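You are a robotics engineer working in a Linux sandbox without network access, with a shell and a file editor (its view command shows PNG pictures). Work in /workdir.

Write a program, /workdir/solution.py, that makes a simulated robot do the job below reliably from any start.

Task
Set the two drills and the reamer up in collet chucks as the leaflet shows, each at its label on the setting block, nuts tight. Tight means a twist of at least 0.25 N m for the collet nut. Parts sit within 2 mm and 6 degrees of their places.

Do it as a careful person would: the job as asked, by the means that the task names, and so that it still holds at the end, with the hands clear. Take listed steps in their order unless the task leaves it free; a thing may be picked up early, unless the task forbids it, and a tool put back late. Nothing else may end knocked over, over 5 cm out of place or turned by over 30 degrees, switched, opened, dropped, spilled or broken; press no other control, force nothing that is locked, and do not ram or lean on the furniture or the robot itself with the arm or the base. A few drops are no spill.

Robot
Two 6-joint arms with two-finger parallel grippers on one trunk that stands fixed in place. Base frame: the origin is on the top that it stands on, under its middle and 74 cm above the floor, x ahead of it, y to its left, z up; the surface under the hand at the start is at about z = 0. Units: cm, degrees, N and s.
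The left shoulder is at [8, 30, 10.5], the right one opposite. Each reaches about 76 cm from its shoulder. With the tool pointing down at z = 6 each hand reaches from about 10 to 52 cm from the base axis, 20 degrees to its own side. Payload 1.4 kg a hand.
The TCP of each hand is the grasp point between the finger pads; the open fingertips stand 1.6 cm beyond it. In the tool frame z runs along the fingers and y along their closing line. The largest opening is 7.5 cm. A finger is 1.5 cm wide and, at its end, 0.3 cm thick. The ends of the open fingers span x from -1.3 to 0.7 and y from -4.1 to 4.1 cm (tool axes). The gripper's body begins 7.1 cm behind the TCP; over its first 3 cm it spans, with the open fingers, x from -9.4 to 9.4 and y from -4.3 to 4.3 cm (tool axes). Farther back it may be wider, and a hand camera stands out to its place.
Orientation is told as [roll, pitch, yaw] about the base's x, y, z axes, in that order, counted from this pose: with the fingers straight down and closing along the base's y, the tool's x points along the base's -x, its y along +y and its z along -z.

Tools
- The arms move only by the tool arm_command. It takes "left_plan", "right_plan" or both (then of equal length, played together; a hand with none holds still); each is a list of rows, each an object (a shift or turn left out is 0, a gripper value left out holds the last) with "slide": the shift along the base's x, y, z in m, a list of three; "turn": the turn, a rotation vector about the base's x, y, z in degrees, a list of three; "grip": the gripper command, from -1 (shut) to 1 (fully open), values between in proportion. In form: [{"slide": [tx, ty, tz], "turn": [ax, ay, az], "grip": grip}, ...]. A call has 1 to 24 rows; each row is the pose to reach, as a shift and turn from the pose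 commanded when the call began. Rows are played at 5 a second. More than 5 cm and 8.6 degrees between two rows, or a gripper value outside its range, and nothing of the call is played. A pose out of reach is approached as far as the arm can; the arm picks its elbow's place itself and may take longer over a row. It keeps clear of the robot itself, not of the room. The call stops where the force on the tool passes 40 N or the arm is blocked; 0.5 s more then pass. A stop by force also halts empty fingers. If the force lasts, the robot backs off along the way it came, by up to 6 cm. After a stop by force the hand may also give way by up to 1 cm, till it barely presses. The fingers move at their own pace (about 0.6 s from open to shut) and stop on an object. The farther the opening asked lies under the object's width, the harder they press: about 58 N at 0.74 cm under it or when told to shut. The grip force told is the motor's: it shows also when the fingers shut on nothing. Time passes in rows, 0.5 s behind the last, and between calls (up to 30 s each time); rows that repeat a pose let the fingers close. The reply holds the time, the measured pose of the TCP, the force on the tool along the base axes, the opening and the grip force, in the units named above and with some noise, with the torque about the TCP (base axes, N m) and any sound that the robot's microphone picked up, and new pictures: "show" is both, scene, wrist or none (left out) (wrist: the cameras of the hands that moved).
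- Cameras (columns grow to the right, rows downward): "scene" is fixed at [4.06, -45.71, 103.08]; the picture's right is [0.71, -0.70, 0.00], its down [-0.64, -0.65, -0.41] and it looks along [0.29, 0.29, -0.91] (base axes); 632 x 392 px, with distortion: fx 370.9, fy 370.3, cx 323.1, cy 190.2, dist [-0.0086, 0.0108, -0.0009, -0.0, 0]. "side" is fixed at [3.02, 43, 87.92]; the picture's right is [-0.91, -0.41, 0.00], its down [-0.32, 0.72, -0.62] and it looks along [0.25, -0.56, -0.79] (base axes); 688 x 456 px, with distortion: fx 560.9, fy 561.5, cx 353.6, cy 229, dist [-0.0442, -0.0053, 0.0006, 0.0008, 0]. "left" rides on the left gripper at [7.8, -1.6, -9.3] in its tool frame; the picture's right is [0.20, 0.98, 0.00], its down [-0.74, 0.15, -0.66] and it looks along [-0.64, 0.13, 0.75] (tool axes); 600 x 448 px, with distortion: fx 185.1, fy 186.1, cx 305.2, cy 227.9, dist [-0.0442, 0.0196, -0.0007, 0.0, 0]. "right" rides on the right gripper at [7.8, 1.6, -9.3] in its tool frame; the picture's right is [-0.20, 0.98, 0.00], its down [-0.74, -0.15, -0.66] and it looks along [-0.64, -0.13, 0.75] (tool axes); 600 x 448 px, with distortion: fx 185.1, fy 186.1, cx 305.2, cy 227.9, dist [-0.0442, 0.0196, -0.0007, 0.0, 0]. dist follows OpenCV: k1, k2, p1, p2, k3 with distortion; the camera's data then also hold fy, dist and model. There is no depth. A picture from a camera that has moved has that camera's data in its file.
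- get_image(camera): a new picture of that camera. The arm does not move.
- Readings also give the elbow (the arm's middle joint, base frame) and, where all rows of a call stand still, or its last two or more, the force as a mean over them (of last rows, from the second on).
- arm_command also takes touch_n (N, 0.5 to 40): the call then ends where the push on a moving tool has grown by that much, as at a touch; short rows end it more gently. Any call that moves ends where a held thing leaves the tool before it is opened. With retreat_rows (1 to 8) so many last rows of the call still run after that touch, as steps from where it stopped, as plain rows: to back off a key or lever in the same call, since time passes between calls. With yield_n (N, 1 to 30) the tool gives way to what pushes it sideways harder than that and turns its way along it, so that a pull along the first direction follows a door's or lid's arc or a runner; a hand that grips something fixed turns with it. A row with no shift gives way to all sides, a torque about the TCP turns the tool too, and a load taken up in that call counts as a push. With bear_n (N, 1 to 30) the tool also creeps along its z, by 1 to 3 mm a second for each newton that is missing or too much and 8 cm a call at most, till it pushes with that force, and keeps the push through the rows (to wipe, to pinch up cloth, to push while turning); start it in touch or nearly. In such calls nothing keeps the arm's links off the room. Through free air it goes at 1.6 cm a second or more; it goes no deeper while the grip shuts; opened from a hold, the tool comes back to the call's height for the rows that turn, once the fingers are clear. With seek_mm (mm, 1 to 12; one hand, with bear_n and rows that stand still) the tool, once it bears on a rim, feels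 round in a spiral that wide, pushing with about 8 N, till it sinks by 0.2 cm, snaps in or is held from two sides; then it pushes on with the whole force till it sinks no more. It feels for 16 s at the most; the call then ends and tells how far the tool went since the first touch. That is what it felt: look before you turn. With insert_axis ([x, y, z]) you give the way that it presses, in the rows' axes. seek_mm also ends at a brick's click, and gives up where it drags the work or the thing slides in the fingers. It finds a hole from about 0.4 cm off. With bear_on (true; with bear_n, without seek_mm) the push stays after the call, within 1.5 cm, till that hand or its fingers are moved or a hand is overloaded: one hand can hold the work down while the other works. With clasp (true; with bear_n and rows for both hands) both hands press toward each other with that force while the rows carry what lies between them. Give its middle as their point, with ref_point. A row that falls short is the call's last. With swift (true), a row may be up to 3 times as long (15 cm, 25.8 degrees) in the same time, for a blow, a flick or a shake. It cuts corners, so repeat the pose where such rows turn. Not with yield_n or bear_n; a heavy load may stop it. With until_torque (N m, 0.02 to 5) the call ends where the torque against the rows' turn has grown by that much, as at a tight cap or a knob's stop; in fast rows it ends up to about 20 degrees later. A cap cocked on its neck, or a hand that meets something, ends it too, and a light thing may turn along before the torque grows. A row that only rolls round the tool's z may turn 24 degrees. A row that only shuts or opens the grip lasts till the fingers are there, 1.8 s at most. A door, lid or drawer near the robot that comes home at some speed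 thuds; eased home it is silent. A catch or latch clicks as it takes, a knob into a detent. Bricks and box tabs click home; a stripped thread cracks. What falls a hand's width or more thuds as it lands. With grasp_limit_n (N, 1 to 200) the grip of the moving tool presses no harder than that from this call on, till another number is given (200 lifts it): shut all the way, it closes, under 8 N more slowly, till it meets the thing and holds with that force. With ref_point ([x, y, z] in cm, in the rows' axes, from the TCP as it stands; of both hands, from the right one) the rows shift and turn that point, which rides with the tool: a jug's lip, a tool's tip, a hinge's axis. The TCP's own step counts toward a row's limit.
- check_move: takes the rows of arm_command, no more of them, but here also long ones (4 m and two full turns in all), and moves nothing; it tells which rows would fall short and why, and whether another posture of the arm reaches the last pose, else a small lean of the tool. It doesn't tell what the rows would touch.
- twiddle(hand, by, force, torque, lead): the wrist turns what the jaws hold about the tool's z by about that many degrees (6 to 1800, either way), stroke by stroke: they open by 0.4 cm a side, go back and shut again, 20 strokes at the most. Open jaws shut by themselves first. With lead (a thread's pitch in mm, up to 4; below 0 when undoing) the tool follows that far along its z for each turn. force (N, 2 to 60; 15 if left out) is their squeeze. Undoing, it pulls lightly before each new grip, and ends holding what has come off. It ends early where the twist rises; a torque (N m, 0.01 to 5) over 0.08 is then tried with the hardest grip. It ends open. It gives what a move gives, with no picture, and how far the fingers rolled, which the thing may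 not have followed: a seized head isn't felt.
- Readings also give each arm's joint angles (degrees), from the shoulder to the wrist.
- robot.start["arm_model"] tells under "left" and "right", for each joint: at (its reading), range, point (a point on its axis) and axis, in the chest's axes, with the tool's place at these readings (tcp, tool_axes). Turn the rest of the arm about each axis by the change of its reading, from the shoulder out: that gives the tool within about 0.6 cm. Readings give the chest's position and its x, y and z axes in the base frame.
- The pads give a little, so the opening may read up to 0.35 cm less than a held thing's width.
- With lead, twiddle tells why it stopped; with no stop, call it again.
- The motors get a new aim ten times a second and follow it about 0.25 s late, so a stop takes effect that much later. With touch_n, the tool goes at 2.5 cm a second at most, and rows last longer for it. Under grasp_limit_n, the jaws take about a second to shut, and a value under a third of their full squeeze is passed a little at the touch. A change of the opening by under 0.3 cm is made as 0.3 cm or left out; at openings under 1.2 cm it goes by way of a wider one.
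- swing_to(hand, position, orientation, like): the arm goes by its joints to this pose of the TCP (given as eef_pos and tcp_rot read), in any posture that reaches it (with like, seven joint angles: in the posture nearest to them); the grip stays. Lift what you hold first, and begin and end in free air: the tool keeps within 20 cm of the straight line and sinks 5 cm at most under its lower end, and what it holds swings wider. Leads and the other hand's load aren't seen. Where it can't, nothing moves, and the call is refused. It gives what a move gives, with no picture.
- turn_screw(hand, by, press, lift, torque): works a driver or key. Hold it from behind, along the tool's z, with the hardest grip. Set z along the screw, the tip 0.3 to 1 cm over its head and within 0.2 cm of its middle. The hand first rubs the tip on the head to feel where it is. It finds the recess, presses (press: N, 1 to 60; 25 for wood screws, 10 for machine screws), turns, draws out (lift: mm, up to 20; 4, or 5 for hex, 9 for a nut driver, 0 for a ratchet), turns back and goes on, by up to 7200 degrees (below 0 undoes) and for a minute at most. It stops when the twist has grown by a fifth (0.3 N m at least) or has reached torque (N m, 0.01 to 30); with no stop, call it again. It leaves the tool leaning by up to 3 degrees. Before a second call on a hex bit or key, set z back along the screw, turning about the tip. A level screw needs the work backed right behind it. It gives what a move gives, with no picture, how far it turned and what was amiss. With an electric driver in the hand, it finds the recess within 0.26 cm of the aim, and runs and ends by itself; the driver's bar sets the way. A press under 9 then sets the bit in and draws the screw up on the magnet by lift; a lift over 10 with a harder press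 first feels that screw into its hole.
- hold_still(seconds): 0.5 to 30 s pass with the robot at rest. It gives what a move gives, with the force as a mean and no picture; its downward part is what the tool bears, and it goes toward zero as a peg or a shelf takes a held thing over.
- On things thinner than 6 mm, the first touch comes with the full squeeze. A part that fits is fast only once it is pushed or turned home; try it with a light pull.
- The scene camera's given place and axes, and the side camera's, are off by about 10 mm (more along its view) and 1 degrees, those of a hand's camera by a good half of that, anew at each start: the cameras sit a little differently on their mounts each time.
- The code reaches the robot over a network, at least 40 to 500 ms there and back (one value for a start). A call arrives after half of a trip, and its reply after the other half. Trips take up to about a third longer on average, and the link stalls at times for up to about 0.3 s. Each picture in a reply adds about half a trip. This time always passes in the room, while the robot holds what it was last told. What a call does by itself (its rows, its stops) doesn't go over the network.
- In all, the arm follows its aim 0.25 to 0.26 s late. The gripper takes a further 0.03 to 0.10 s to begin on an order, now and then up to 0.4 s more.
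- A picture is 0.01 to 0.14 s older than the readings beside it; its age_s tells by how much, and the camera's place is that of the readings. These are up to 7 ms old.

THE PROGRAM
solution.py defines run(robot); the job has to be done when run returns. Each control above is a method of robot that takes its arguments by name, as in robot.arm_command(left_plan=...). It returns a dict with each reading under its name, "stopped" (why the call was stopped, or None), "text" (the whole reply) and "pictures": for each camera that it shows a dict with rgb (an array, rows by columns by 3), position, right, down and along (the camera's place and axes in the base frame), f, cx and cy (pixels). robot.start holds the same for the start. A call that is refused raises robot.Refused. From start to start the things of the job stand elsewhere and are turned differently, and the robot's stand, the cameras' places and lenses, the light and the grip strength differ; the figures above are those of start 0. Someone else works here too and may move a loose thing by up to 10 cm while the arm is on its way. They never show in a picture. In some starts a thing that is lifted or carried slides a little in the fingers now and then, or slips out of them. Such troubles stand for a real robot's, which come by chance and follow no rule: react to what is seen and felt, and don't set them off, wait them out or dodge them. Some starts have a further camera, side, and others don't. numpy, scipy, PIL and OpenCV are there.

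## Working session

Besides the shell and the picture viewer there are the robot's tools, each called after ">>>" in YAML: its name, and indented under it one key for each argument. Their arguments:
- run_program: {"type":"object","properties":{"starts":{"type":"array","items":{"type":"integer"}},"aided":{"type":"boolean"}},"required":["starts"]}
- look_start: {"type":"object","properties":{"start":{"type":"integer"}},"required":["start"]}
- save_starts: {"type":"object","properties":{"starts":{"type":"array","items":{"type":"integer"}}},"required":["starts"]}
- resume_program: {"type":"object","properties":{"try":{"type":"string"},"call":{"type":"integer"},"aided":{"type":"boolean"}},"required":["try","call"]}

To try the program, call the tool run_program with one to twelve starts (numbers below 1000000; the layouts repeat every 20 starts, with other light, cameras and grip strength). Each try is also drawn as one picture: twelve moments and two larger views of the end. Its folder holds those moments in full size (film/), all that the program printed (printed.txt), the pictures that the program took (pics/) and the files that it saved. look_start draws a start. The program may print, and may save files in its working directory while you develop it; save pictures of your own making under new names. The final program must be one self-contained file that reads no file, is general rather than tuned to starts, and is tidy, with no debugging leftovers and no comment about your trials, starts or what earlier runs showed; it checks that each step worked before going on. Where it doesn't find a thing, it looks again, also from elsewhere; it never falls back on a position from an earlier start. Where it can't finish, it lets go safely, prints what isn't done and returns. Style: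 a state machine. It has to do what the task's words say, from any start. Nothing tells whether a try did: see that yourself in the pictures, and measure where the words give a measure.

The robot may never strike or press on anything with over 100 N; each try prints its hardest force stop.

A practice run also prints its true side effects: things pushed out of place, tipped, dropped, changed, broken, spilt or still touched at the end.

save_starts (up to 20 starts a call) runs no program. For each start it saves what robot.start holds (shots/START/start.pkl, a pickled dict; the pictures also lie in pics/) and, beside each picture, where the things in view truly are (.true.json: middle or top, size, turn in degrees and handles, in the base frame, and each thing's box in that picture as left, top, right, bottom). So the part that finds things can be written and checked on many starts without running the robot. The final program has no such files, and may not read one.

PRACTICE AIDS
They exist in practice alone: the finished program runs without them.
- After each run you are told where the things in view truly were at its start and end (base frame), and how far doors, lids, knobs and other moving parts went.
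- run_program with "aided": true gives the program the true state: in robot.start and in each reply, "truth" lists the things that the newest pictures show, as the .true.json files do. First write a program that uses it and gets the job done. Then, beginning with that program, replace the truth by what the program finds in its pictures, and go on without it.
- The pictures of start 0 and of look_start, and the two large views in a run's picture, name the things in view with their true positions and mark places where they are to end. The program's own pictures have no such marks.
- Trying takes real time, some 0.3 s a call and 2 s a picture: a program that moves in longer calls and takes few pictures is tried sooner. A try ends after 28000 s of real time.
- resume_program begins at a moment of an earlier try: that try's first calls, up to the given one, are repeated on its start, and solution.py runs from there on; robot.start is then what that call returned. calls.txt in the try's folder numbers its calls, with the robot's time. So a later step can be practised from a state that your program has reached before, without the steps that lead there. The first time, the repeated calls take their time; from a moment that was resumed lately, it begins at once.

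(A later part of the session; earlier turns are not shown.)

```bash
cd /workdir && cat src/50_cell.py src/60_paths.py src/70_chart.py
```

```text
# ---------------------------------------------------------------- the robot in its cell

class Setback(Exception):
    """A step did not go as it should."""


def camera_pose(picture):
    axes = np.array([picture['right'], picture['down'], picture['along']], float).T
    left, _, right = np.linalg.svd(axes)
    return Pose(picture['position'], left @ right)


def link_balls(tool, places):
    """Centres of balls that cover an arm's links, from the shoulder to the gripper's body."""
    stops = [*places[1:5], tool @ vec(-4.4, 0, -11)]
    return np.vstack([np.linspace(a, b, n, endpoint=False) for a, b, n in zip(stops, stops[1:], (7, 7, 2, 2))])


def near_rays(eye, points, centres, radius):
    """Which lines of sight pass within a radius of any of the centres."""
    sights, centres = points - eye, np.atleast_2d(centres) - eye
    lengths = (sights ** 2).sum(1)[:, None]
    dots = sights @ centres.T
    share = np.clip(dots / lengths, 0, 1)
    return ((centres ** 2).sum(1) - 2 * share * dots + share ** 2 * lengths < radius ** 2).any(1)


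class Arm:
    """One arm: its readings, where its hand truly is, and its commands in true poses."""
    LINK_RADIUS = 4.6

    def __init__(self, cell, name):
        self.cell, self.name, self.side = cell, name, SIDES[name]
        self.linkage = Linkage(cell.kalman, self.side)
        self.hand = Thing(cell.kalman, 'hand', HandShape(self.side), Pose(), np.zeros(6), self.linkage)
        self.read(cell.robot.start)
        mount = self.reading.inverse @ camera_pose(cell.robot.start['pictures'][name])
        self.camera = Camera(cell.kalman, name, mount, spread_of((0.45, 0.45, 0.6), 0.45), self.linkage)
        self.aim, self.held = self.reading, None

    @property
    def pose(self):
        return self.linkage.pose

    @property
    def width(self):
        return self.hand.shape.width

    @property
    def balls(self):
        return link_balls(self.pose, self.linkage.places)

    def read(self, reply):
        roll, pitch, yaw = reply[self.name + '_tcp_rot']
        self.reading = Pose(reply[self.name + '_eef_pos'], about(Z, yaw) @ about(Y, pitch) @ about(X, roll) @ DOWN)
        self.hand.shape.width = reply[self.name + '_width']
        self.force = np.array(reply.get(self.name + '_mean force', reply[self.name + '_contact_force']), float)
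        self.torque = np.array(reply[self.name + '_wrist_torque'], float)
        q = joints_for(self.side, self.reading)
        self.linkage.move_to(np.delete(reply[self.name + '_joint angles'], 2) if q is None else q)

    def play(self, postures, opening=None, gain=1.0, **options):
        """Run through joint postures, one a row, making up for this share of the arm's present lag."""
        for start in range(0, len(postures), 24):
            base, rows = self.aim.toward(self.reading, gain), []
            for q in postures[start:start + 24]:
                self.aim = chain(self.side, q)[0]
                rows.append({'slide': ((self.aim.p - base.p) / 100).tolist(),
                             'turn': (rotation_vector(self.aim.R @ base.R.T) / DEG).tolist()})
                if opening is not None:
                    rows[-1]['grip'] = float(np.clip(opening / 3.75 - 1, -1, 1))
            last = start + 24 >= len(postures)
            given = {key: value for key, value in options.items() if last or key != 'show'}
            reply = self.cell.take(self.cell.robot.arm_command(**{self.name + '_plan': rows}, **given))
            if reply['stopped']:
                self.aim = self.reading
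                break
        if self.held and abs(self.width - self.held.kind.width) > 0.6:
            raise Setback(f'the {self.held.name} is no longer held properly')
        return reply

    def postures(self, poses):
        postures = [self.linkage.joints_for(pose) for pose in poses]
        if any(slack(q) < -1 for q in postures):
            raise Setback(f'the {self.name} arm cannot reach along its way')
        return postures

    def glide(self, goal, step=2.5, rests=2, **options):
        """Go straight to a pose."""
        distance, degrees = self.pose.gap(goal)
        count = int(max(distance / step, degrees / 6)) + 1
        poses = [self.pose.toward(goal, (i + 1) / count) for i in range(count)]
        return self.play(self.postures(poses + [goal] * rests), **options)

    def grip(self, opening, **options):
        return self.play([self.linkage.q] * 3, opening, **options)


class Cell:
    """The robot, the things around it, and all that is known about where they are."""

    def __init__(self, robot):
        self.robot, self.kalman, self.things = robot, Filter(), []
        self.arms = [Arm(self, name) for name in SIDES]
        self.left, self.right = self.arms
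        self.cameras = {arm.name: arm.camera for arm in self.arms}
        for name, picture in robot.start['pictures'].items():
            if name not in self.cameras:
                self.cameras[name] = Camera(self.kalman, name, camera_pose(picture), spread_of((0.9, 0.9, 1.3), 0.7))
        self.add('stand', ROBOT_STAND, Pose(), np.zeros(6))
        self.views = {}
        self.take(robot.start)

    def take(self, reply):
        for arm in self.arms:
            if arm.name + '_eef_pos' in reply:
                arm.read(reply)
        self.views = {name: View(self.cameras[name], picture, self.posture)
                      for name, picture in (reply.get('pictures') or {}).items()}
        return reply

    def picture(self, name):
        if name not in self.views:
            self.take(self.robot.get_image(camera=name))
        return self.views[name]

    @property
    def posture(self):
        return [(arm.linkage.q, arm.width) for arm in self.arms]

    def recall(self, views):
        """Go through earlier pictures, each with the arms as they stood for it."""
        now = self.posture
        for view in [*views, None]:
            for arm, (q, width) in zip(self.arms, view.posture if view else now):
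                arm.linkage.move_to(q)
                arm.hand.shape.width = width
            if view:
                yield view

    def add(self, name, shape, pose, deviations):
        self.things.append(Thing(self.kalman, name, shape, pose, deviations))
        return self.things[-1]

    def hidden(self, camera, points, but=()):
        """Which points of the base frame the camera cannot see for hands, arms and things."""
        eye, hidden = camera.pose.p, np.zeros(len(points), bool)
        for arm in self.arms:
            own = camera is arm.camera
            if not own:
                hidden |= near_rays(eye, points, [*arm.balls, arm.camera.pose.p], Arm.LINK_RADIUS + 1)
            near = near_rays(eye, points, arm.pose @ vec(-4, 0, -8), 15)
            if arm.hand not in but and near.any():
                hidden[near] |= arm.hand.shape.hides(arm.pose.local(eye), arm.pose.local(points[near]),
                                                     0.12 if own else 1.5)
        for thing in self.things:
            if thing not in but:
                pose = thing.pose
                near = near_rays(eye, points, pose @ thing.shape.centre, thing.shape.reach)
                for solid in thing.shape.solids if near.any() else ():
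                    hidden[near] |= solid.hides(pose.local(eye), pose.local(points[near]), -0.03)
        return hidden

    def align(self, view, thing):
        """Lay a thing's outline over a picture. Gives the fit and the means to accept it."""
        camera = view.camera
        jacobian = np.linalg.solve(thing.pose.twists(), thing.jacobian() - camera.jacobian())
        spread = self.kalman.spread(jacobian)

        def hidden(pose, points):
            covered = self.hidden(camera, camera.pose @ pose @ points, [thing])
            for solid in thing.shape.solids:
                covered |= solid.hides(pose.local(np.zeros(3)), points, -0.07)
            return covered

        fit = Aligner(view, thing.shape, camera.pose.inverse @ thing.pose, spread, hidden).run()
        return fit, lambda: self.kalman.absorb(jacobian, spread, fit)

    def measure(self, view, thing, least=0.5):
        """Improve the belief by a thing's look in a picture; None if it is not seen there."""
        fit, accept = self.align(view, thing)
        if fit is None or fit.support < least or fit.length < 25:
            return None
        accept()
        return fit

    def track(self, view, thing, leeway, least):
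        """Measure a thing that may have moved by about the leeway, or may not have."""
        steady, kept = self.align(view, thing)[0], self.kalman.covariance.copy()
        self.kalman.loosen(thing.slot, leeway)
        if merit(self.align(view, thing)[0]) < max(merit(steady) + 0.08, least):
            self.kalman.covariance = kept
        return self.measure(view, thing, least)


# ---------------------------------------------------------------- moving without touching

def facing_out(side, heading, radius, height, tilt=0.0, roll=0.0):
    """A tool pose at a bearing and distance from an arm's foot, leaning outward by so much."""
    R = about(Z, heading)
    return Pose(foot(side) + R @ vec(radius, 0, height), R @ about(Y, -tilt) @ about(Z, roll) @ DOWN)


class Room:
    """What one arm has to keep clear of, as a cloud of points."""

    def __init__(self, arm, but=(), alone=False):
        self.arm, self.load = arm, arm.held
        other, = (each for each in arm.cell.arms if each is not arm)
        clouds = [thing.pose @ thing.shape.cloud for thing in arm.cell.things
                  if thing not in but and thing is not arm.held]
        balls = np.vstack([other.balls, other.pose @ other.hand.shape.BALLS])[:0 if alone else None]
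        self.points = np.vstack([balls, *clouds])
        self.radii = np.where(np.arange(len(self.points)) < len(balls), Arm.LINK_RADIUS + 2, 0)
        self.tree = cKDTree(self.points)

    def hand_gap(self, tool, width):
        """Least distance from the gripper to anything; the fingertips may come closer to the bench."""
        shape = self.arm.hand.shape
        near = self.tree.query_ball_point(tool @ vec(-1, 0, -8), 17)
        gaps = shape.gaps(tool.local(self.points[near]), width) - self.radii[near]
        tips, rest = (tool.p[2] + (corners @ tool.R[2]).min() for corners in shape.extremes(width))
        return min(gaps.min(initial=5), 3 * tips, rest)

    def load_gap(self, shape, pose):
        near = self.tree.query_ball_point(pose @ shape.centre, shape.reach + 4)
        points = pose.local(self.points[near])
        gaps = np.min([solid.distance(points) for solid in shape.solids], 0) - self.radii[near]
        return min(gaps.min(initial=5), (shape.corners @ pose.R[2]).min() + pose.p[2])

    def link_gap(self, tool, places):
        balls = link_balls(tool, places)[5:]
        distance, nearest = self.tree.query(balls)
        own_foot = np.linalg.norm(balls[7:] - places[1], axis=1).min() - Arm.LINK_RADIUS
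        return min((distance - self.radii[nearest]).min(), balls[:, 2].min(), own_foot) - Arm.LINK_RADIUS + 1

    def gap(self, q, width):
        tool, places, _ = self.arm.linkage.solve(q)
        load = self.load_gap(self.load.shape, tool @ self.load.placement) if self.load else 5
        return min(self.hand_gap(tool, width), self.link_gap(tool, places), load)

    def sweep(self, a, b):
        """Postures from one to another, a row apart."""
        poses = [chain(self.arm.side, a + (b - a) * share)[0] for share in np.linspace(0, 1, 7)]
        gaps = np.array([p.gap(q) for p, q in zip(poses, poses[1:])]).max(0) * 6
        count = int(max(gaps[0] / 3.6, gaps[1] / 7.0, np.abs(b - a).max() / 9)) + 1
        return [a + (b - a) * (i + 1) / count for i in range(count)]

    def route(self, goal, width):
        """Postures that lead to a goal with room to spare, or None."""
        start, rng = self.arm.linkage.q, np.random.default_rng(1)
        ends = [(chain(self.arm.side, q)[0], self.gap(q, width)) for q in (start, goal)]
        known = {}

        def roomy(q):
            tool = chain(self.arm.side, q)[0]
            need = min(2.2, *(gap - 0.25 + 0.12 * (tool.gap(end) @ vec(1, 0.15)) for end, gap in ends))
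            return slack(q) > -1 and self.gap(q, width) >= need

        def free(a, b):
            key = (*a, *b)
            if key not in known:
                rows = np.array([a, *self.sweep(a, b)])
                known[key] = all(map(roomy, rows[1:])) and all(map(roomy, (rows[1:] + rows[:-1]) / 2))
            return known[key]

        def raised(q):
            tool = chain(self.arm.side, q)[0]
            backed = [joints_for(self.arm.side, tool.shifted(way * 4)) for way in (Z, -tool.axis)]
            return [q] + [np.clip(q + vec(0, -lift, 0, 0, 0, 0), JOINT_MIN + 3, None) for lift in (7, 15, 28)] + \
                [each for each in backed if slack(each) > 0] + [vec(q[0], -25, 100, 70, 90, q[5])]

        ways = [[start, a, b, goal] for a in raised(start) for b in raised(goal)]
        ways.sort(key=lambda way: sum(np.linalg.norm((a - b) * (1, 1.5, 1, 0.5, 0.4, 0.3)) for a, b in zip(way, way[1:])))
        for _ in range(60):
            a, b = (raised(q)[rng.integers(4)] + rng.normal(0, 1, 6) * (10, 8, 10, 10, 15, 25) for q in (start, goal))
            ways.append([start, a, vec(a[0], -25, 100, 70, 90, a[5]), vec(b[0], -25, 100, 70, 90, b[5]), b, goal])
        for way in ways:
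            legs = [(a, b) for a, b in zip(way, way[1:]) if np.abs(a - b).max() > 1e-6]
            if all(slack(q) > -1 for q in way[1:]) and all(free(a, b) for a, b in legs):
                return [q for a, b in legs for q in self.sweep(a, b)] or [goal]
        return None


def travel(arm, goal, opening=None, **options):
    """Take the hand through free air to a pose."""
    q = arm.linkage.joints_for(goal)
    rows = Room(arm).route(q, max(arm.width, opening or 0)) if slack(q) > -1 else None
    if rows is None:
        raise Setback(f'no free way for the {arm.name} arm')
    before = [arm.linkage.q, *rows][-2]
    reply = arm.play([*rows[:-1], before + (q - before) * 0.7, q, q], opening, **options)
    if reply['stopped']:
        raise Setback(f'the {arm.name} arm was stopped on its way: {reply["stopped"]}')


# ---------------------------------------------------------------- finding out where things are

BENCH = grid((4, 68), (-70, 50), 0.6)
WIDE_BENCH = grid((14, 74), (-68, 40), 1.2)
LOOKOUTS = {'right': (-55, -5, 40), 'left': (10, -30, -65)}


def park(arm):
    goal = facing_out(arm.side, arm.side * 70, 19, 19, 8)
    if arm.pose.gap(goal)[0] > 3:
        travel(arm, goal, 7.5)


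class Part(Thing):
    """A chuck, collet, tool or nut."""

    def __init__(self, kalman, kind):
        super().__init__(kalman, kind.name, kind.shape, Pose(), np.zeros(6))
        self.kind = kind
        self.station = None    # the label at which it has been set in
        self.sure = False      # seen from close by
        self.tight = False


@dataclass
class Seat:
    """Where a part is to be set down: in the block, in a chuck, or for a while on the bench."""
    placement: Pose
    entry: float
    spins: range
    carrier: Thing = None
    station: int = None

    def pose(self, spin=0, lift=0.0):
        pose = self.carrier.pose @ self.placement if self.carrier else self.placement
        return Pose(pose.p + Z * lift, pose.R @ about(Z, spin))


class Chart:
    """The block, the stands and the parts: finds them, and keeps track of them."""

    def __init__(self, cell):
        self.cell = cell
        self.block = self.leaflet = self.tool_stand = self.chuck_stand = None
        self.parts = [Part(cell.kalman, kind) for step in STEPS for kind in step]

    @property
    def landmarks(self):
        return [thing for thing in (self.block, self.chuck_stand, self.tool_stand) if thing]

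    def loose(self, kind):
        return [part for part in self.parts if part.kind is kind and part.station is None and part in self.cell.things]

    def missing(self, kind):
        return [part for part in self.parts if part.kind is kind and part not in self.cell.things]

    def stack(self, station):
        """The parts set in at a label, from the chuck upward."""
        return sorted((part for part in self.parts if part.station == station), key=self.parts.index)

    def seat(self, kind, station):
        if kind is CHUCK_KIND:
            socket = Pose(((station - 1) * SOCKET_PITCH, 0, BLOCK_TOP - SHANK))
            return Seat(socket, kind.entry, range(0, 360, 180), self.block, station)
        return Seat(Pose(Z * kind.seat), kind.entry, range(0, 360, 15), self.stack(station)[0], station)

    def forget(self, part):
        if part in self.cell.things:
            self.cell.things.remove(part)
        part.station, part.sure, part.tight, part.carrier = None, False, False, None

    def bearings(self, view):
        """Correct the camera's place by the fingers and by the large things in its picture."""
        for arm in self.cell.arms:
            if view.camera is arm.camera:
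                self.cell.measure(view, arm.hand, 0.55)
        for thing in sorted(self.landmarks, key=lambda thing: norm(thing.centre - view.camera.pose.p)):
            self.cell.measure(view, thing, 0.55)
        return view

    def look(self, arm):
        return self.bearings(self.cell.picture(arm.name))

    def sights(self, views, but=()):
        return [Sight(self.cell, self.bearings(view), but) for view in self.cell.recall(views)]

    def find_fixed(self, views):
        cell = self.cell
        if not self.block:
            found = [(*best, view) for view in cell.recall(views) for best in search([Sight(cell, view)], BLOCK, BENCH)]
            score, pose, view = max(found, key=lambda item: item[0], default=(0, None, None))
            if score < 0.45:
                return
            self.block = cell.add('block', BLOCK, pose, spread_of((1.5, 1.5, 0.02), (0.02, 0.02, 3)))
            views.insert(0, views.pop(views.index(view)))
        for name, shape in (('leaflet', LEAFLET), ('tool_stand', TOOL_STAND), ('chuck_stand', CHUCK_STAND)):
            if not getattr(self, name):
                for score, pose in search(self.sights(views), shape, WIDE_BENCH):
                    if score > 0.5:
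                        setattr(self, name, cell.add(name, shape, pose, spread_of((0.8, 0.8, 0.02), (0.02, 0.02, 3))))

    def holes(self, shape):
        """Where a part of this shape may stand in a stand."""
        stand, holes = ((self.chuck_stand, CHUCK_HOLES) if shape is CHUCK else
                        (self.tool_stand, TOOL_HOLES if shape in TOOLS else COLLET_HOLES))
        return [stand.pose @ hole for hole in holes] if stand and shape is not NUT else []

    def resting(self, shape, pose):
        """A found pose put down on the bench or into a hole, and how far it is in doubt."""
        if pose.axis[2] < 0.7:
            return pose, doubt(shape, pose.R, (0.5, 0.5, 0.15), (5, 5, 10), 12)
        foot_place = next((hole for hole in self.holes(shape) if norm((hole - pose.p)[:2]) < 1.6), pose.p * (1, 1, 0))
        tilt = 1.5 if shape is CHUCK or shape in TOOLS else 0.2
        return Pose(foot_place, pose.R), doubt(shape, pose.R, (0.5, 0.5, 0.03), (tilt, tilt, 12))

    def admit(self, part, pose):
        part.put(*self.resting(part.shape, pose))
        self.cell.things.append(part)

    def find_tools(self, views):
        """Tell the tools in their stand apart by their colours."""
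        parts = [part for kind in TOOL_KINDS for part in self.missing(kind)]
        holes = [hole for hole in self.holes(TOOLS[0])
                 if all(norm(part.pose.p - hole) > 1 for kind in TOOL_KINDS for part in self.loose(kind))]
        if parts and holes:
            sights = self.sights(views)
            scores = np.array([likeness(sights, part.shape, np.eye(3), np.array(holes)) for part in parts])
            for i, j in zip(*linear_sum_assignment(-scores)):
                self.admit(parts[i], Pose(holes[j]))

    def find_parts(self, views):
        self.find_tools(views)
        for kind in (CHUCK_KIND, NUT_KIND, *COLLET_KINDS):
            parts = self.missing(kind)
            if parts:
                for part, (score, pose) in zip(parts, search(self.sights(views), kind.shape, BENCH, len(parts))):
                    if score > kind.least:
                        self.admit(part, pose)

    def survey(self):
        cell = self.cell
        views = [self.look(arm) for arm in cell.arms]
        for arm in (cell.right, cell.left):
            for heading in LOOKOUTS[arm.name]:
                opening = 7.5 if heading == LOOKOUTS[arm.name][0] else 0
                travel(arm, facing_out(arm.side, heading, 24, 21, 12), opening, show='wrist')
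                views.append(self.look(arm))
            park(arm)
        views.append(cell.picture('scene'))
        self.find_fixed(views)
        self.find_parts(views)

    def recognise(self, view, part):
        """Fit a part to a close picture, trying each way in which a chuck's flats may be turned."""
        if part.shape is CHUCK and not part.sure:
            options = [self.resting(CHUCK, part.pose @ Pose(R=about(Z, spin))) for spin in range(0, 180, 26)]
            merits = []
            for option in options:
                part.put(*option)
                merits.append(merit(self.cell.align(view, part)[0]))
            part.put(*options[int(np.argmax(merits))])
        fit = self.cell.track(view, part, doubt(part.shape, part.pose.R, (0.8, 0.8, 0.02), (0.5, 0.5, 8)), 0.33)
        part.sure = bool(fit)
        return fit
```

```bash
cd /workdir && cat src/80_plans.py src/90_job.py; cat dev/rec.py dev/build.sh dev/p2.py dev/p0.py
```

```text
# ---------------------------------------------------------------- choosing how to take and place a part

PITCHES = (8, 15, 25, 35, 45, 53, 60, 75, 90, 105, 118, 128, 140, 155, 170, -15, -35, -50, -60, -75, -90, -110, -130)
STAND_OFF, SPARE, LEAST_GAP = 5.5, 1.0, 0.3


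def grasp(height, azimuth, pitch, depth):
    """The tool's pose in a part's frame, leaning from its axis toward the azimuth."""
    R = about(Z, azimuth) @ about(Y, -pitch) @ DOWN
    return Pose(Z * height - R[:, 2] * depth, R)


@cache
def contact_for(kind, pitch, depth, hand):
    """The height at which to hold a part so that the fingers miss the rest of it, or None."""
    for height in kind.contact + np.arange(4) * 0.3:
        gaps = [hand.gaps(grasp(height, azimuth, pitch, depth).local(kind.shape.cloud), kind.width + 0.8).min()
                for azimuth in (0, 45, 90)]
        if min(gaps) > 0.28:
            return height
    return None


def backed(tool, distance):
    return tool.shifted(-tool.axis * distance)


def opening_for(kind):
    return kind.width + 2 * SPARE


def strain(arm, tools):
    """A cost for how near some tool poses bring an arm to its limits."""
    postures = [arm.linkage.joints_for(tool) for tool in tools]
    least = min(map(slack, postures))
    if least < 2.5:
        return np.inf
    return 3 / least + 0.5 * (postures[0][5] / 100) ** 2 + 0.5 * ((postures[0][4] - 90) / 50) ** 2


def crowding(room, tools, width):
    """A cost for how near some tool poses bring an arm to other things."""
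    gap = min(room.gap(room.arm.linkage.joints_for(tool), width) for tool in tools)
    return np.inf if gap < LEAST_GAP else max(0.7 / gap - 0.35, 0)


def cheapest(options):
    """Of (first cost, function for a further cost, item), the least total cost and its item."""
    best = np.inf, None
    for cost, further, item in sorted(options, key=lambda option: option[0]):
        if cost >= best[0]:
            break
        best = min(best, (cost + further(), item), key=lambda option: option[0])
    return best


@dataclass
class Transfer:
    """One arm takes a part with a grasp and sets it down in a seat."""
    arm: Arm
    part: Part
    grasp: Pose
    seat: Seat
    spin: float

    def taking(self):
        return self.part.pose @ self.grasp

    def placing(self, lift):
        return self.seat.pose(self.spin, lift) @ self.part.placement.inverse


class Planner:
    def __init__(self, chart):
        self.chart, self.cell = chart, chart.cell

    def lift_for(self, kind, pose):
        """How far a part has to rise to be free of its hole and of the bench."""
        for hole in self.chart.holes(kind.shape):
            if norm(hole - pose.p) < 1:
                return {CHUCK: 4.0}.get(kind.shape, 3.0) + 1.2
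        return 2.5

    def grasps(self, kind, pose, hand):
        """The grasps that come from above, each no deeper than the bench allows."""
        upright = abs(pose.axis[2]) > 0.95
        first = bearing(-pose.R[2]) if not upright else 0
        tips = hand.extremes(opening_for(kind))[0]
        for azimuth, pitch in itertools.product(first + np.arange(0, 360, 15), PITCHES):
            tool = pose @ grasp(kind.contact, azimuth, pitch, kind.depth)
            if tool.axis[2] < -0.45 and abs(tool.R[2, 1]) < 0.55:
                depth = round(kind.depth + max(0.2 - (tool @ tips)[:, 2].min(), 0) / -tool.axis[2], 1)
                height = depth < 1.55 and contact_for(kind, pitch, depth, hand)
                if height:
                    yield grasp(height, azimuth, pitch, depth), (pitch, depth), azimuth

    def placings(self, room, seat, held, kind):
        """Options for setting down a part that is held so, one for each spin."""
        for spin in seat.spins:
            low, high = (seat.pose(spin, lift) @ held for lift in (0, seat.entry + 1.5))
            tools = [low, high, backed(low, 3.5)]
            cost = strain(room.arm, tools)
            if cost < np.inf:
                yield cost, partial(crowding, room, tools, opening_for(kind)), spin

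    def room_at(self, arm, part, seat):
        return Room(arm, [part, *(self.chart.stack(seat.station) if seat.station is not None else ())], True)

    def direct(self, part, pose, seat, arms):
        """The best way to bring a part from a pose to a seat in one go, with its cost."""
        kind, options, known = part.kind, [], {}
        lift = self.lift_for(kind, pose)

        def placing(room, held, key):
            if key not in known:
                known[key] = cheapest(self.placings(room, seat, held, kind))[0]
            return known[key]

        for arm in arms:
            here, there = Room(arm, [part], True), self.room_at(arm, part, seat)
            for held, style, azimuth in self.grasps(kind, pose, arm.hand.shape):
                tool = pose @ held
                tools = [tool, backed(tool, 2.5), backed(tool, STAND_OFF), tool.shifted(Z * lift)]
                cost = strain(arm, tools) + min(abs(style[0] - 10) / 35, 1.5) ** 2 + abs(tool.R[2, 1]) * (pose.axis[2] < 0.9)
                key = arm, style, azimuth if len(seat.spins) < 10 else 0
                further = partial(placing, there, held, key), partial(crowding, here, tools, opening_for(kind))
                options.append((cost, partial(total, further), (arm, held)))
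        cost, choice = cheapest(options)
        return cost, choice and Transfer(choice[0], part, choice[1], seat, 0)

    def rests(self, part):
        """Free spots in the middle of the bench, and ways to set a part down there."""
        room = Room(self.cell.right, [part], True)
        spots = grid((18, 44), (-46, 22), 4)
        free = np.minimum(room.tree.query(spots + 2 * Z)[0], 11)
        order = np.argsort(np.linalg.norm(spots - (part.centre + self.chart.block.centre) / 2, axis=1) / 8 - free)
        chosen = []
        for spot in spots[order][free[order] > 6.5]:
            if len(chosen) < 6 and all(norm(spot - other) > 9 for other in chosen):
                chosen.append(spot)
        for spot in chosen:
            if part.shape not in TOOLS:
                yield Seat(Pose(spot), 0.5, range(0, 360, 15))
        for spot, heading in itertools.product(chosen, range(0, 360, 45)):
            lying = Pose(R=about(Z, heading)) @ LYING[part.shape]
            yield Seat(lying.shifted(spot - (lying @ part.shape.centre) * (1, 1, 0)), 0.5, range(0, 360, 15))

    def relay(self, part, seat):
        """A first leg to a spot from which the part can be brought to its seat."""
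        best = np.inf, None
        for rest in self.rests(part):
            first, transfer = self.direct(part, part.pose, rest, self.cell.arms)
            if first < best[0]:
                cost = first + self.direct(part, rest.pose(), seat, self.cell.arms)[0]
                best = min(best, (cost, transfer), key=lambda option: option[0])
                if best[0] < 4:
                    break
        return best[1]

    def transfer(self, kind, stations):
        """The next move toward setting a part of this kind in at one of the stations."""
        pairs = [(self.chart.seat(kind, station), self.chart.loose(kind)) for station in stations]
        for seat, parts in pairs:
            plans = [self.direct(part, part.pose, seat, self.cell.arms) for part in parts]
            cost, transfer = min(plans, key=lambda plan: plan[0], default=(np.inf, None))
            if transfer:
                return transfer
        return next(filter(None, (self.relay(part, seat) for seat, parts in pairs for part in parts)), None)

    def spin(self, move):
        """The best spin in which to set down the part as it now lies in the fingers, or None."""
        room = self.room_at(move.arm, move.part, move.seat)
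        room.load = None
        return cheapest(self.placings(room, move.seat, move.part.placement.inverse, move.part.kind))[1]

    def stroke(self, nut):
        """The arm, the pitch and the widest span of azimuths for turning a nut."""
        options = []
        for arm in self.cell.arms:
            room = Room(arm, self.chart.stack(nut.station), True)
            azimuths = bearing(nut.centre - foot(arm.side)) + np.arange(-100, 101, 10)
            for pitch in (0, 8, 15, 25, 35, 45):
                span = []
                for azimuth in azimuths:
                    tool = Pose(nut.pose.p) @ grasp(NUT_KIND.contact, azimuth, pitch, NUT_KIND.depth)
                    tools = [tool.shifted(Z * 0.3), tool.shifted(-0.7 * Z)]
                    free = strain(arm, tools) < 1.6 and crowding(room, tools, STROKE_OPENING) < 0.6
                    span = span[-15:] + [azimuth] if free else []
                    if len(span) > 3:
                        options.append((len(span) - pitch / 6, arm, pitch, span[-1], span[0]))
        return max(options, key=lambda option: option[0])[1:] if options else None


def total(costs):
    cost = 0
    for each in costs:
        cost += each() if cost < np.inf else 0
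    return cost


STROKE_OPENING = NUT_KIND.width + 1.2
LYING = {shape: rests[-1].pose for shape, rests in RESTS.items()}


# ---------------------------------------------------------------- the job, as a state machine

class State(Enum):
    SURVEY, CHOOSE, APPROACH, GRASP, CARRY, INSERT, RELEASE, TIGHTEN, RECOVER, FINISH = range(10)


THREAD_PITCH, TIGHT_TORQUE, MOST_TURN = 0.15, 0.5, 2400
MOST_SETBACKS = 6


class Job:
    def __init__(self, robot):
        self.robot, self.cell = robot, Cell(robot)
        self.chart = Chart(self.cell)
        self.planner = Planner(self.chart)
        self.move = self.nut = None
        self.setbacks = 0
        self.state = State.SURVEY

    def run(self):
        while self.state:
            try:
                self.state = getattr(self, self.state.name.lower())()
            except (Setback, self.robot.Refused) as trouble:
                print(f'{self.state.name.lower()}: {trouble}')
                self.setbacks += 1
                self.state = State.RECOVER if self.state is not State.FINISH else None

    def survey(self):
        self.chart.survey()
        if not self.chart.block:
            raise Setback('the setting block is not to be seen')
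        return State.CHOOSE

    def choose(self):
        chart = self.chart
        self.nut = next((part for part in chart.parts if part.kind is NUT_KIND
                         and part.station is not None and not part.tight), None)
        if self.nut:
            return State.TIGHTEN
        stations = sorted(range(3), key=lambda k: chart.seat(CHUCK_KIND, k).pose().p[1])
        for level, kinds in enumerate(STEPS):
            empty = [k for k in stations if len(chart.stack(k)) <= level]
            for kind in dict.fromkeys(kinds[k] for k in empty):
                self.move = self.planner.transfer(kind, [k for k in empty if kinds[k] is kind])
                if self.move:
                    return State.APPROACH
            if empty:
                raise Setback(f'no {kinds[empty[0]].name} is within reach')
        return State.FINISH

    def make_way(self, arm):
        for other in self.cell.arms:
            if other is not arm:
                park(other)

    def see_part(self):
        move = self.move
        if not self.chart.recognise(self.chart.look(move.arm), move.part):
            self.chart.forget(move.part)
            raise Setback(f'the {move.part.name} is not where it was')

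    def approach(self):
        move = self.move
        self.make_way(move.arm)
        goal = backed(move.taking(), STAND_OFF)
        travel(move.arm, goal, opening_for(move.part.kind) + 0.4, show='wrist')
        self.see_part()
        distance, degrees = goal.gap(backed(move.taking(), STAND_OFF))
        return State.GRASP if distance < 1 and degrees < 8 else State.CHOOSE

    def grasp(self):
        move = self.move
        arm, part, kind = move.arm, move.part, move.part.kind
        arm.glide(backed(move.taking(), 2.5), opening=opening_for(kind), show='wrist')
        self.see_part()
        for _ in range(3):
            reply = arm.glide(move.taking(), 0.6, touch_n=10)
            if arm.pose.gap(move.taking())[0] < 0.25:
                break
        else:
            raise Setback(f'the hand does not get to the {part.name}: {reply["stopped"]}')
        lift = self.planner.lift_for(kind, part.pose)
        arm.grip(0)
        if abs(arm.width - kind.width) > 0.35:
            raise Setback(f'the fingers did not close on the {part.name}')
        held = arm.pose.inverse @ part.pose
        held = held.shifted(-Y * (held @ (Z * kind.contact))[1])
        part.put(held, doubt(part.shape, held.R, (0.1, 0.08, 0.1), (1, 1, 1), 2, Z * kind.contact), arm.linkage)
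        arm.held = part
        arm.glide(arm.pose.shifted(Z * lift), 1.5, show='wrist')
        self.see_load()
        return State.CARRY

    def see_load(self):
        """Measure the seat, and how the part lies in the fingers."""
        move, part = self.move, self.move.part
        view = self.chart.look(move.arm)
        for below in self.chart.stack(move.seat.station) if move.seat.carrier else ():
            if norm(below.centre - move.arm.pose.p) < 20:
                self.cell.measure(view, below, 0.45)
        slide = doubt(part.shape, part.placement.R, (0.3, 0.03, 0.5), (0.5, 6, 0.5), 2, Z * part.kind.contact)
        return self.cell.track(view, part, slide, 0.35)

    def carry(self):
        move = self.move
        move.spin = self.planner.spin(move)
        if move.spin is None:
            raise Setback(f'the {move.part.name} cannot be set down as it is held')
        travel(move.arm, move.placing(move.seat.entry + 1.5), show='wrist')
        self.see_load()
        return State.INSERT

    def misfit(self):
        """How far the held part is beside its seat, how far above it, and how much it leans."""
        move = self.move
        seat, pose = move.seat.pose(move.spin), move.part.pose
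        return norm((pose.p - seat.p)[:2]), (pose.p - seat.p)[2], angle(pose.axis, seat.axis)

    def lowest(self):
        """How far above its seat the part has to be let go, for the fingers to stay clear."""
        move = self.move
        room = Room(move.arm)
        return next((lift for lift in np.arange(0, move.seat.entry, 0.1) if move.seat.carrier is None
                     or room.hand_gap(move.placing(lift), move.arm.width + 0.2) > 0.25), move.seat.entry)

    def insert(self):
        move = self.move
        arm, entry = move.arm, move.seat.entry
        for attempt in range(7):
            nudge = about(Z, attempt * 137) @ X * 0.07 * np.sqrt(max(attempt - 1, 0))
            for lift in (0.8, 0.4, 0.3, 0.3):
                arm.glide(move.placing(entry + lift).shifted(nudge), 0.6, show='wrist')
                self.see_load()
                if lift < 0.5 and self.misfit()[0] < 0.1 + norm(nudge):
                    break
            lowest = self.lowest()
            lifts = [*np.arange(entry + 0.1, entry - 0.6, -0.2), *np.arange(entry - 0.9, lowest, -0.45)]
            lifts = [lift for lift in lifts if lift > lowest] + [lowest if lowest else -0.3] * 2
            for _ in range(3):
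                goals = [move.placing(lift).shifted(nudge) for lift in lifts if lift < self.misfit()[1]]
                before = self.misfit()[1]
                reply = arm.play(arm.postures(goals or [arm.pose]), touch_n=7, show='wrist')
                self.see_load()
                if self.misfit()[1] < lowest + 0.35:
                    return State.RELEASE
                if before - self.misfit()[1] < 0.25:
                    break
        raise Setback(f'the {move.part.name} does not go in')

    def release(self):
        move = self.move
        arm, part, seat = move.arm, move.part, move.seat
        pose = Pose(seat.pose().p, turning(part.pose.axis, seat.pose().axis) @ part.pose.R)
        arm.held = None
        arm.grip(opening_for(part.kind))
        if seat.carrier:
            placement = seat.carrier.pose.inverse @ pose
            part.put(placement, doubt(part.shape, placement.R, (0.08, 0.08, 0.03), 0.5, 2), seat.carrier)
        else:
            part.put(*self.chart.resting(part.shape, pose))
        arm.glide(backed(arm.pose, 3.5), 1.5, show='wrist')
        fit = self.cell.track(self.chart.look(arm), part, doubt(part.shape, part.placement.R, (0.15, 0.15, 0.5), 3), 0.35)
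        _, above, lean = self.misfit()
        if not fit or seat.carrier and (abs(above) > 0.5 or lean > 5):
            self.chart.forget(part)
            raise Setback(f'the {part.name} does not sit in its place')
        part.station = seat.station
        return State.CHOOSE

    def tighten(self):
        nut, chuck = self.nut, self.chart.stack(self.nut.station)[0]
        plan = self.planner.stroke(nut)
        if not plan:
            raise Setback('neither arm can turn the nut')
        arm, pitch, first, last = plan

        def tool(azimuth):
            return Pose(chuck.pose @ (Z * nut.placement.p[2])) @ grasp(NUT_KIND.contact, azimuth, pitch, NUT_KIND.depth)

        def heading():
            return (first + last) / 2 + wrap(bearing(-arm.pose.R[:, 0]) - (first + last) / 2)

        def swing(end):
            count = int(abs(end - heading()) / 7.8) + 1
            return arm.postures(map(tool, [*np.linspace(heading(), end, count + 1)[1:], end]))

        def turn(end, opening, rests, **options):
            start = heading()
            reply = arm.play([arm.linkage.q] * rests + swing(end), opening, 0.3, **options)
            nut.placement = nut.placement.shifted(-Z * (start - heading()) / 360 * THREAD_PITCH)
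            if abs(arm.width - NUT_KIND.width) > 0.35:
                raise Setback('the fingers did not close on the nut')
            return start - heading(), reply['stopped']

        self.make_way(arm)
        middle = (first + last) / 2
        travel(arm, backed(tool(middle), 3.5), STROKE_OPENING + 0.6, show='wrist')
        self.cell.measure(self.chart.look(arm), chuck, 0.4)
        arm.glide(tool(middle), 1.0, opening=STROKE_OPENING)
        turned = 0
        while turned < MOST_TURN:
            arm.play([arm.linkage.q] + swing(first), STROKE_OPENING, 0.3)
            degrees, stopped = turn(last, NUT_KIND.width - 0.35, 2, until_torque=0.3)
            turned += degrees
            while stopped and heading() > last - 3:
                turned += turn(heading() - 3, 0, 2)[0]
                nut.tight = arm.torque[2] > TIGHT_TORQUE
                if nut.tight:
                    arm.grip(STROKE_OPENING + 0.6)
                    arm.glide(backed(arm.pose, 3.5), 1.5, show='wrist')
                    return State.CHOOSE
        raise Setback('the nut does not come tight')

    def recover(self):
        if self.setbacks > MOST_SETBACKS:
            return State.FINISH
        for arm in self.cell.arms:
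            if arm.held and abs(arm.width - arm.held.kind.width) < 0.35:
                return State.CARRY
            if arm.held:
                self.chart.forget(arm.held)
                arm.held = None
        if self.move:
            arm = self.move.arm
            arm.grip(max(arm.width + 1, opening_for(self.move.part.kind)))
            if arm.pose.p[2] < 14:
                arm.glide(backed(arm.pose, 3), 1.5)
            self.move = None
        for arm in self.cell.arms:
            park(arm)
        return State.SURVEY

    def finish(self):
        for arm in self.cell.arms:
            park(arm)


def run(robot):
    Job(robot).run()
import pickle, traceback, os, glob, time
LOG=[]; BASE=[0]
_out=open('notes.txt','w')
np.set_printoptions(precision=2, suppress=True, linewidth=250)
def note(*a):
    print('[%d]'%(len(LOG)-1+BASE[0]),*[round(float(x),2) if isinstance(x,(float,np.floating)) else x for x in a],file=_out,flush=True)
class Rec:
    def __init__(self, robot):
        self._r = robot; LOG.append(('start', {}, robot.start)); self.start = robot.start; self.Refused = robot.Refused
    def __getattr__(self, name):
        f = getattr(self._r, name)
        def call(**kw):
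            out = f(**kw); LOG.append((name, kw, out)); return out
        return call
def _consts():
    c={n:v for n,v in globals().items() if isinstance(v,Shape) and n.isupper()}
    for n in ('COLLETS','TOOLS'): c.update({n+str(i):v for i,v in enumerate(globals()[n])})
    c.update({n:v for n,v in globals().items() if isinstance(v,type) and v.__module__==Pose.__module__})
    return c
def checkpoint(obj):
    ids={id(v):n for n,v in _consts().items()}
    class P(pickle.Pickler):
        def persistent_id(s,o):
            if isinstance(o,Rec): return 'robot'
            if isinstance(o,View): return 'view'
            return ids.get(id(o))
    with open('ck_%d.pkl'%(len(LOG)-1+BASE[0]),'wb') as f: P(f).dump(obj)
def restore(r,run,call):
    c=_consts(); c['robot']=r; c['view']=None; BASE[0]=call
    class U(pickle.Unpickler):
        def persistent_load(s,n): return c[n]
    return U(open(glob.glob('/workdir/runs/%s*/ck_%d.pkl'%(run,call))[0],'rb')).load()
def save_log():
    for n,k,o in LOG:
        for p in (o.get('pictures') or {}).values():
            if 'rgb' in p: p['png']=cv2.imencode('.png',p.pop('rgb'),[cv2.IMWRITE_PNG_COMPRESSION,1])[1]
    pickle.dump([('skip',{},{})]*BASE[0]+LOG, open('log.pkl', 'wb'))
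def st(arm,tag=''):
    o=[o for n,k,o in LOG if 'time' in o and 'right_width' in o][-1]; note(tag,'p',arm.pose.p,'w',arm.width,'gf',o.get(arm.name+'_grip_force'),'F',arm.force,'T',arm.torque,o.get('stopped') or '')
def truth(name,near):
    T=[t for n,k,o in LOG if o.get('truth') for t in [o['truth']]]
    ts=[t for t in T[-1] if t['name']==name] if T else []
    if ts: t=min(ts,key=lambda t:norm(near-t['centre'])); return t['centre'],t['yaw'],t['tilt']
def desc(part):
    return part.name,part.centre,'yaw %.1f tilt %.1f'%(bearing(part.pose.R[:,0]),angle(part.pose.axis,Z)),truth('collet '+part.name if part.name in('chuck','nut') else part.name,part.centre)
def run(robot):
    r = Rec(robot)
    try: main(r)
    except Exception: traceback.print_exc(); traceback.print_exc(file=_out)
    finally: save_log(); _out.close()
#!/bin/bash
# build.sh [experiment.py]  -> solution.py with recorder ; build.sh final -> clean
cd /workdir
if [ "$1" = final ]; then cat src/*.py > solution.py; else cat src/*.py dev/rec.py dev/$1 > solution.py; fi
python3 -m py_compile solution.py
exec(open('/workdir/dev/lib.py').read())
W=pickle.load(open('/workdir/dev/worlds.pkl','rb'))
def build(n):
    st=pickle.load(open(f'/workdir/shots/{n}/start.pkl','rb')); job=Job(Fake(st)); ch=job.chart; cell=job.cell
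    for name,p,R in W[n]:
        key={'block':'block','chuck stand':'chuck_stand','drill stand':'tool_stand','leaflet':'leaflet'}.get(name)
        if key: setattr(ch,key,cell.add(key,SHAPES.get(name,BLOCK),Pose(p,R),np.zeros(6)))
        else:
            part=[q for q in ch.parts if q.shape is SHAPES[name] and q not in cell.things][0]; part.put(Pose(p,R),np.zeros(6)); cell.things.append(part)
    return job
def describe(m):
    arm=m.arm; a=m.taking(); q=arm.linkage.joints_for(a); pl=m.job.planner
    m.part.put(m.grasp.inverse,np.zeros(6),arm.linkage); arm.held=m.part; m.spin=pl.spin(m)
    b=m.placing(0); q2=arm.linkage.joints_for(b)
    pitch=np.degrees(np.arctan2(-m.grasp.R[2,0],-m.grasp.R[2,2]))
    arm.held=None; m.part.put(m.seat.pose(m.spin),np.zeros(6)); m.part.station=m.seat.station
    if m.seat.carrier: m.part.put(m.seat.carrier.pose.inverse@m.part.pose,np.zeros(6),m.seat.carrier)
    return '%s%s %s%.0f(%.0f,%.0f)'%(m.part.name[:2],'R' if m.seat.station is None else m.seat.station,arm.name[0],pitch,slack(q),slack(q2))
if __name__=='__main__':
  for n in map(int,sys.argv[1:]):
    job=build(n); out=[]; t0=time.time()
    for i in range(int(os.environ.get("N",22))):
        try: s=job.choose()
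        except Setback as e: out.append('FAIL '+str(e)); break
        if s is State.FINISH: break
        if s is State.TIGHTEN:
            p=job.planner.stroke(job.nut); out.append('T(%s%d,%d)'%(p[0].name[0],p[1],p[2]-p[3]) if p else 'TFAIL'); job.nut.tight=True
        else: job.move.job=job; out.append(describe(job.move))
    print(n,'%.0fs'%(time.time()-t0),' '.join(out),flush=True)
exec(open('/workdir/dev/p1.py').read().split("if __name__")[0])
W={}
for n in range(20):
    job,T=world(n); cell=job.cell
    views=[cell.views[c] for c in ('scene','side') if c in cell.views]
    s,bp=max((x for v in cell.views.values() for x in search([Sight(cell,v)],BLOCK,BENCH)),key=lambda x:x[0])
    block=cell.add('block',BLOCK,bp,spread_of((1.5,1.5,.02),(.02,.02,3))); job.chart.block=block
    out=[]
    for t in T:
        if 'stand' in t['name']:
            th=cell.add(t['name'],SHAPES[t['name']],true_pose(t),spread_of(.02,.1)); setattr(job.chart,'chuck_stand' if 'chuck' in t['name'] else 'tool_stand',th)
    S=job.chart.sights(list(cell.views.values())); S=job.chart.sights(list(cell.views.values()))
    for t in T:
        if t['name'] not in SHAPES: continue
        p=true_pose(t); sh=SHAPES[t['name']]
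        if t['tilt']>45:
            opts=[]
            for y in range(0,360,6):
                R=about(Z,y)@about(X,t['tilt']); P=Pose(np.array(t['centre'])-R@sh.centre,R)
                opts.append((likeness(S,sh,R,P.p+grid((-.5,.5),(-.5,.5),.5)).max(),y,P))
            sc,y,p=max(opts,key=lambda o:o[0]); print(' lying',n,t['name'],t['centre'],t['yaw'],t['tilt'],'nose',round(bearing(p.axis)),round(sc,2))
        out.append((t['name'],p.p,p.R))
    out.append(('block',block.pose.p,block.pose.R)); W[n]=out
    print(n,round(s,2),block.pose.p,round(bearing(block.pose.R[:,0])),len(out))
pickle.dump(W,open('/workdir/dev/worlds.pkl','wb'))
```

```bash
cd /workdir && cat dev/p3.py dev/lib.py dev/mos.py dev/sub.py dev/p1.py; ls runs
```

```text
exec(open('/workdir/dev/p2.py').read().split("if __name__")[0])
ims=[]
for n in (0,15,13):
    job=build(n); cell=job.cell; part=max((p for p in job.chart.parts if abs(p.pose.axis[2])<.5),key=lambda p:p.centre[0])
    print(n,job.chart.leaflet.pose.p,bearing(job.chart.leaflet.pose.R[:,0]),job.chart.chuck_stand.pose.p)
    for arm in cell.arms:
        room=Room(arm,[part],True); res=[]
        for g,style,az in job.planner.grasps(part.kind,part.pose,arm.hand.shape):
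            t=part.pose@g; q=arm.linkage.joints_for(t)
            s=min(slack(arm.linkage.joints_for(x)) for x in (t,backed(t,5.5),t.shifted(Z*2.5)))
            if s>0: res.append((round(room.gap(q,5.2),1),round(s),style[0],round(t.R[2,1],1)))
        print(' ',arm.name,[tuple(map(float,r)) for r in sorted(res)[::-1][:5]],len(res))
    v=cell.views['side' if 'side' in cell.views else 'scene']
    ims.append(overlay(cell,v,[part,job.chart.leaflet],400,part,50))
sheet(ims,3,'v/o.png')
# loads src/*.py into this namespace + debug helpers
import os; os.environ['OPENBLAS_NUM_THREADS']='1'
import glob as _g, sys, pickle, time
for _f in sorted(_g.glob('/workdir/src/*.py')):
    exec(compile(open(_f).read(), _f, 'exec'))
sys.path.insert(0,'/workdir/dev')
from mos import load, sheet
np.set_printoptions(precision=2, suppress=True, linewidth=200)
class Fake:
    def __init__(self, start): self.start = start
def overlay(cell, view, things, k=2, crop=None, pad=25):
    im = np.clip(view.image*1.25,0,255).astype(np.uint8)[:, :, ::-1]
    allu=[]
    pts=[]
    for t in things:
        P = view.camera.pose.inverse @ t.pose
        e = t.shape.outline(P.local(np.zeros(3)))
        e = e[view.frames(P @ e[:, :3])]
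        if not len(e): continue
        h = cell.hidden(view.camera, t.pose @ e[:, :3], [t])
        for s in getattr(t.shape,'solids',[]): h |= s.hides(P.local(np.zeros(3)), e[:, :3], -0.07)
        u = view.pixels(P @ e[~h, :3]); pts.append(u)
        u2 = view.pixels(P @ (e[~h, :3]+0.01*e[~h,3:6])); 
        if crop is t: allu.append(view.pixels(P @ e[:, :3]))
    x0=y0=0
    if allu:
        a=np.vstack(allu); c=(a.min(0)+a.max(0))/2; r=(a.max(0)-a.min(0)).max()/2+pad
        x0,y0=(c-r).astype(int); n=int(2*r)
        im=cv2.copyMakeBorder(im,400,400,400,400,0)[y0+400:y0+400+n,x0+400:x0+400+n]
        k=k/n
    im = cv2.resize(im, None, fx=k, fy=k, interpolation=cv2.INTER_CUBIC)
    for u in pts:
        for x, y in u: cv2.circle(im, (int(((x-x0+.5)*k-.5)*8), int(((y-y0+.5)*k-.5)*8)), 9, (0,255,0), -1, cv2.LINE_AA, 3)
    return im
def label(im,s):
    cv2.putText(im,s,(3,14),0,0.45,(0,0,0),3); cv2.putText(im,s,(3,14),0,0.45,(0,255,255),1); return im
SHAPES={'collet chuck':CHUCK,'collet nut':NUT,'large collet':COLLETS[0],'small collet':COLLETS[1],'medium collet':COLLETS[2],'spot drill':TOOLS[0],'twist drill':TOOLS[1],'reamer':TOOLS[2],'chuck stand':CHUCK_STAND,'drill stand':TOOL_STAND,'leaflet':LEAFLET}
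def truth_of(log):
    T={}
    for n,k,o in log:
        for t in o.get('truth',[]): T[(t['name'],tuple(t['centre']))]=t
    return list(T.values())
def true_pose(t):
    s=SHAPES[t['name']]
    return Pose(np.array(t['centre'])-Z*(s.height/2 if s is not NUT else 1.3), about(Z,t['yaw']))
import sys,pickle,cv2,numpy as np,glob
def load(run):
    d=(glob.glob(f'/workdir/runs/{run}') or glob.glob(f'/workdir/runs/{run}*'))[0]
    L=pickle.load(open(glob.glob(d+'/**/log.pkl',recursive=True)[0],'rb'))
    for n,k,o in L:
        for p in (o.get('pictures') or {}).values():
            if 'png' in p: p['rgb']=cv2.imdecode(p.pop('png'),1)
    return L
def pics(log):
    return {(i,c):p for i,(n,k,o) in enumerate(log) for c,p in (o.get('pictures') or {}).items()}
def sheet(ims,cols,out):
    h=max(i.shape[0] for i in ims); w=max(i.shape[1] for i in ims)
    ims=[cv2.copyMakeBorder(i,0,h-i.shape[0],0,w-i.shape[1],0) for i in ims]
    while len(ims)%cols: ims.append(ims[0]*0)
    cv2.imwrite(out,np.vstack([np.hstack(ims[i:i+cols]) for i in range(0,len(ims),cols)]))
if __name__=='__main__':
    P=pics(load(sys.argv[1])); cols=int(sys.argv[2]); k=float(sys.argv[3]); ims=[]
    for a in sys.argv[4:]:
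        f=a.split(':'); i=int(f[0].rstrip('lrsd')); cam={'l':'left','r':'right','s':'scene','d':'side'}.get(f[0][-1])
        p=[v for (j,c),v in P.items() if j==i and (cam is None or c==cam)][0]
        im=p['rgb'][:,:,::-1].copy()
        if len(f)>1: x0,y0,x1,y1=map(int,f[1].split(',')); im=im[y0:y1,x0:x1]
        kk=float(f[2]) if len(f)>2 else k
        im=cv2.resize(im,None,fx=kk,fy=kk,interpolation=cv2.INTER_CUBIC if kk>1 else cv2.INTER_AREA); cv2.putText(im,f[0],(3,18),0,0.6,(0,255,255),2); ims.append(im)
    sheet(ims,cols,'/workdir/v/o.png')
def sub(p,*pairs):
    p='/workdir/src/'+p if not p.startswith('/') else p
    s=open(p).read()
    for a,b in pairs:
        assert a in s,(p,a)
        s=s.replace(a,b)
    open(p,'w').write(s)
def between(p,a,b,new):
    p='/workdir/src/'+p if not p.startswith('/') else p
    s=open(p).read(); i=s.index(a); j=s.index(b,i+1) if b else len(s)
    open(p,'w').write(s[:i]+new+s[j:])
# offline planning over the 20 layouts with true poses
exec(open('/workdir/dev/lib.py').read())
import json
def world(n):
    st=pickle.load(open(f'/workdir/shots/{n}/start.pkl','rb')); job=Job(Fake(st)); ch=job.chart; cell=job.cell
    T={}
    for f in _g.glob(f'/workdir/shots/{n}/pics/*.true.json'):
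        j=json.load(open(f)); j=j['things'] if isinstance(j,dict) and 'things' in j else j
        for t in j: T[(t['name'],tuple(t['centre']))]=t
    return job,list(T.values())
if __name__=='__main__':
    job,T=world(0)
    for t in T: print(t)
003_start0
004_start1
004_start10
004_start4
004_start8
005_start17
005_start2
006_start20
006_start25
006_start33
006_start34
006_start35
007_start11
008_start11
009_start11
010_start1
010_start31
010_start4
011_start31
012_start31
013_start31
014_start31
```

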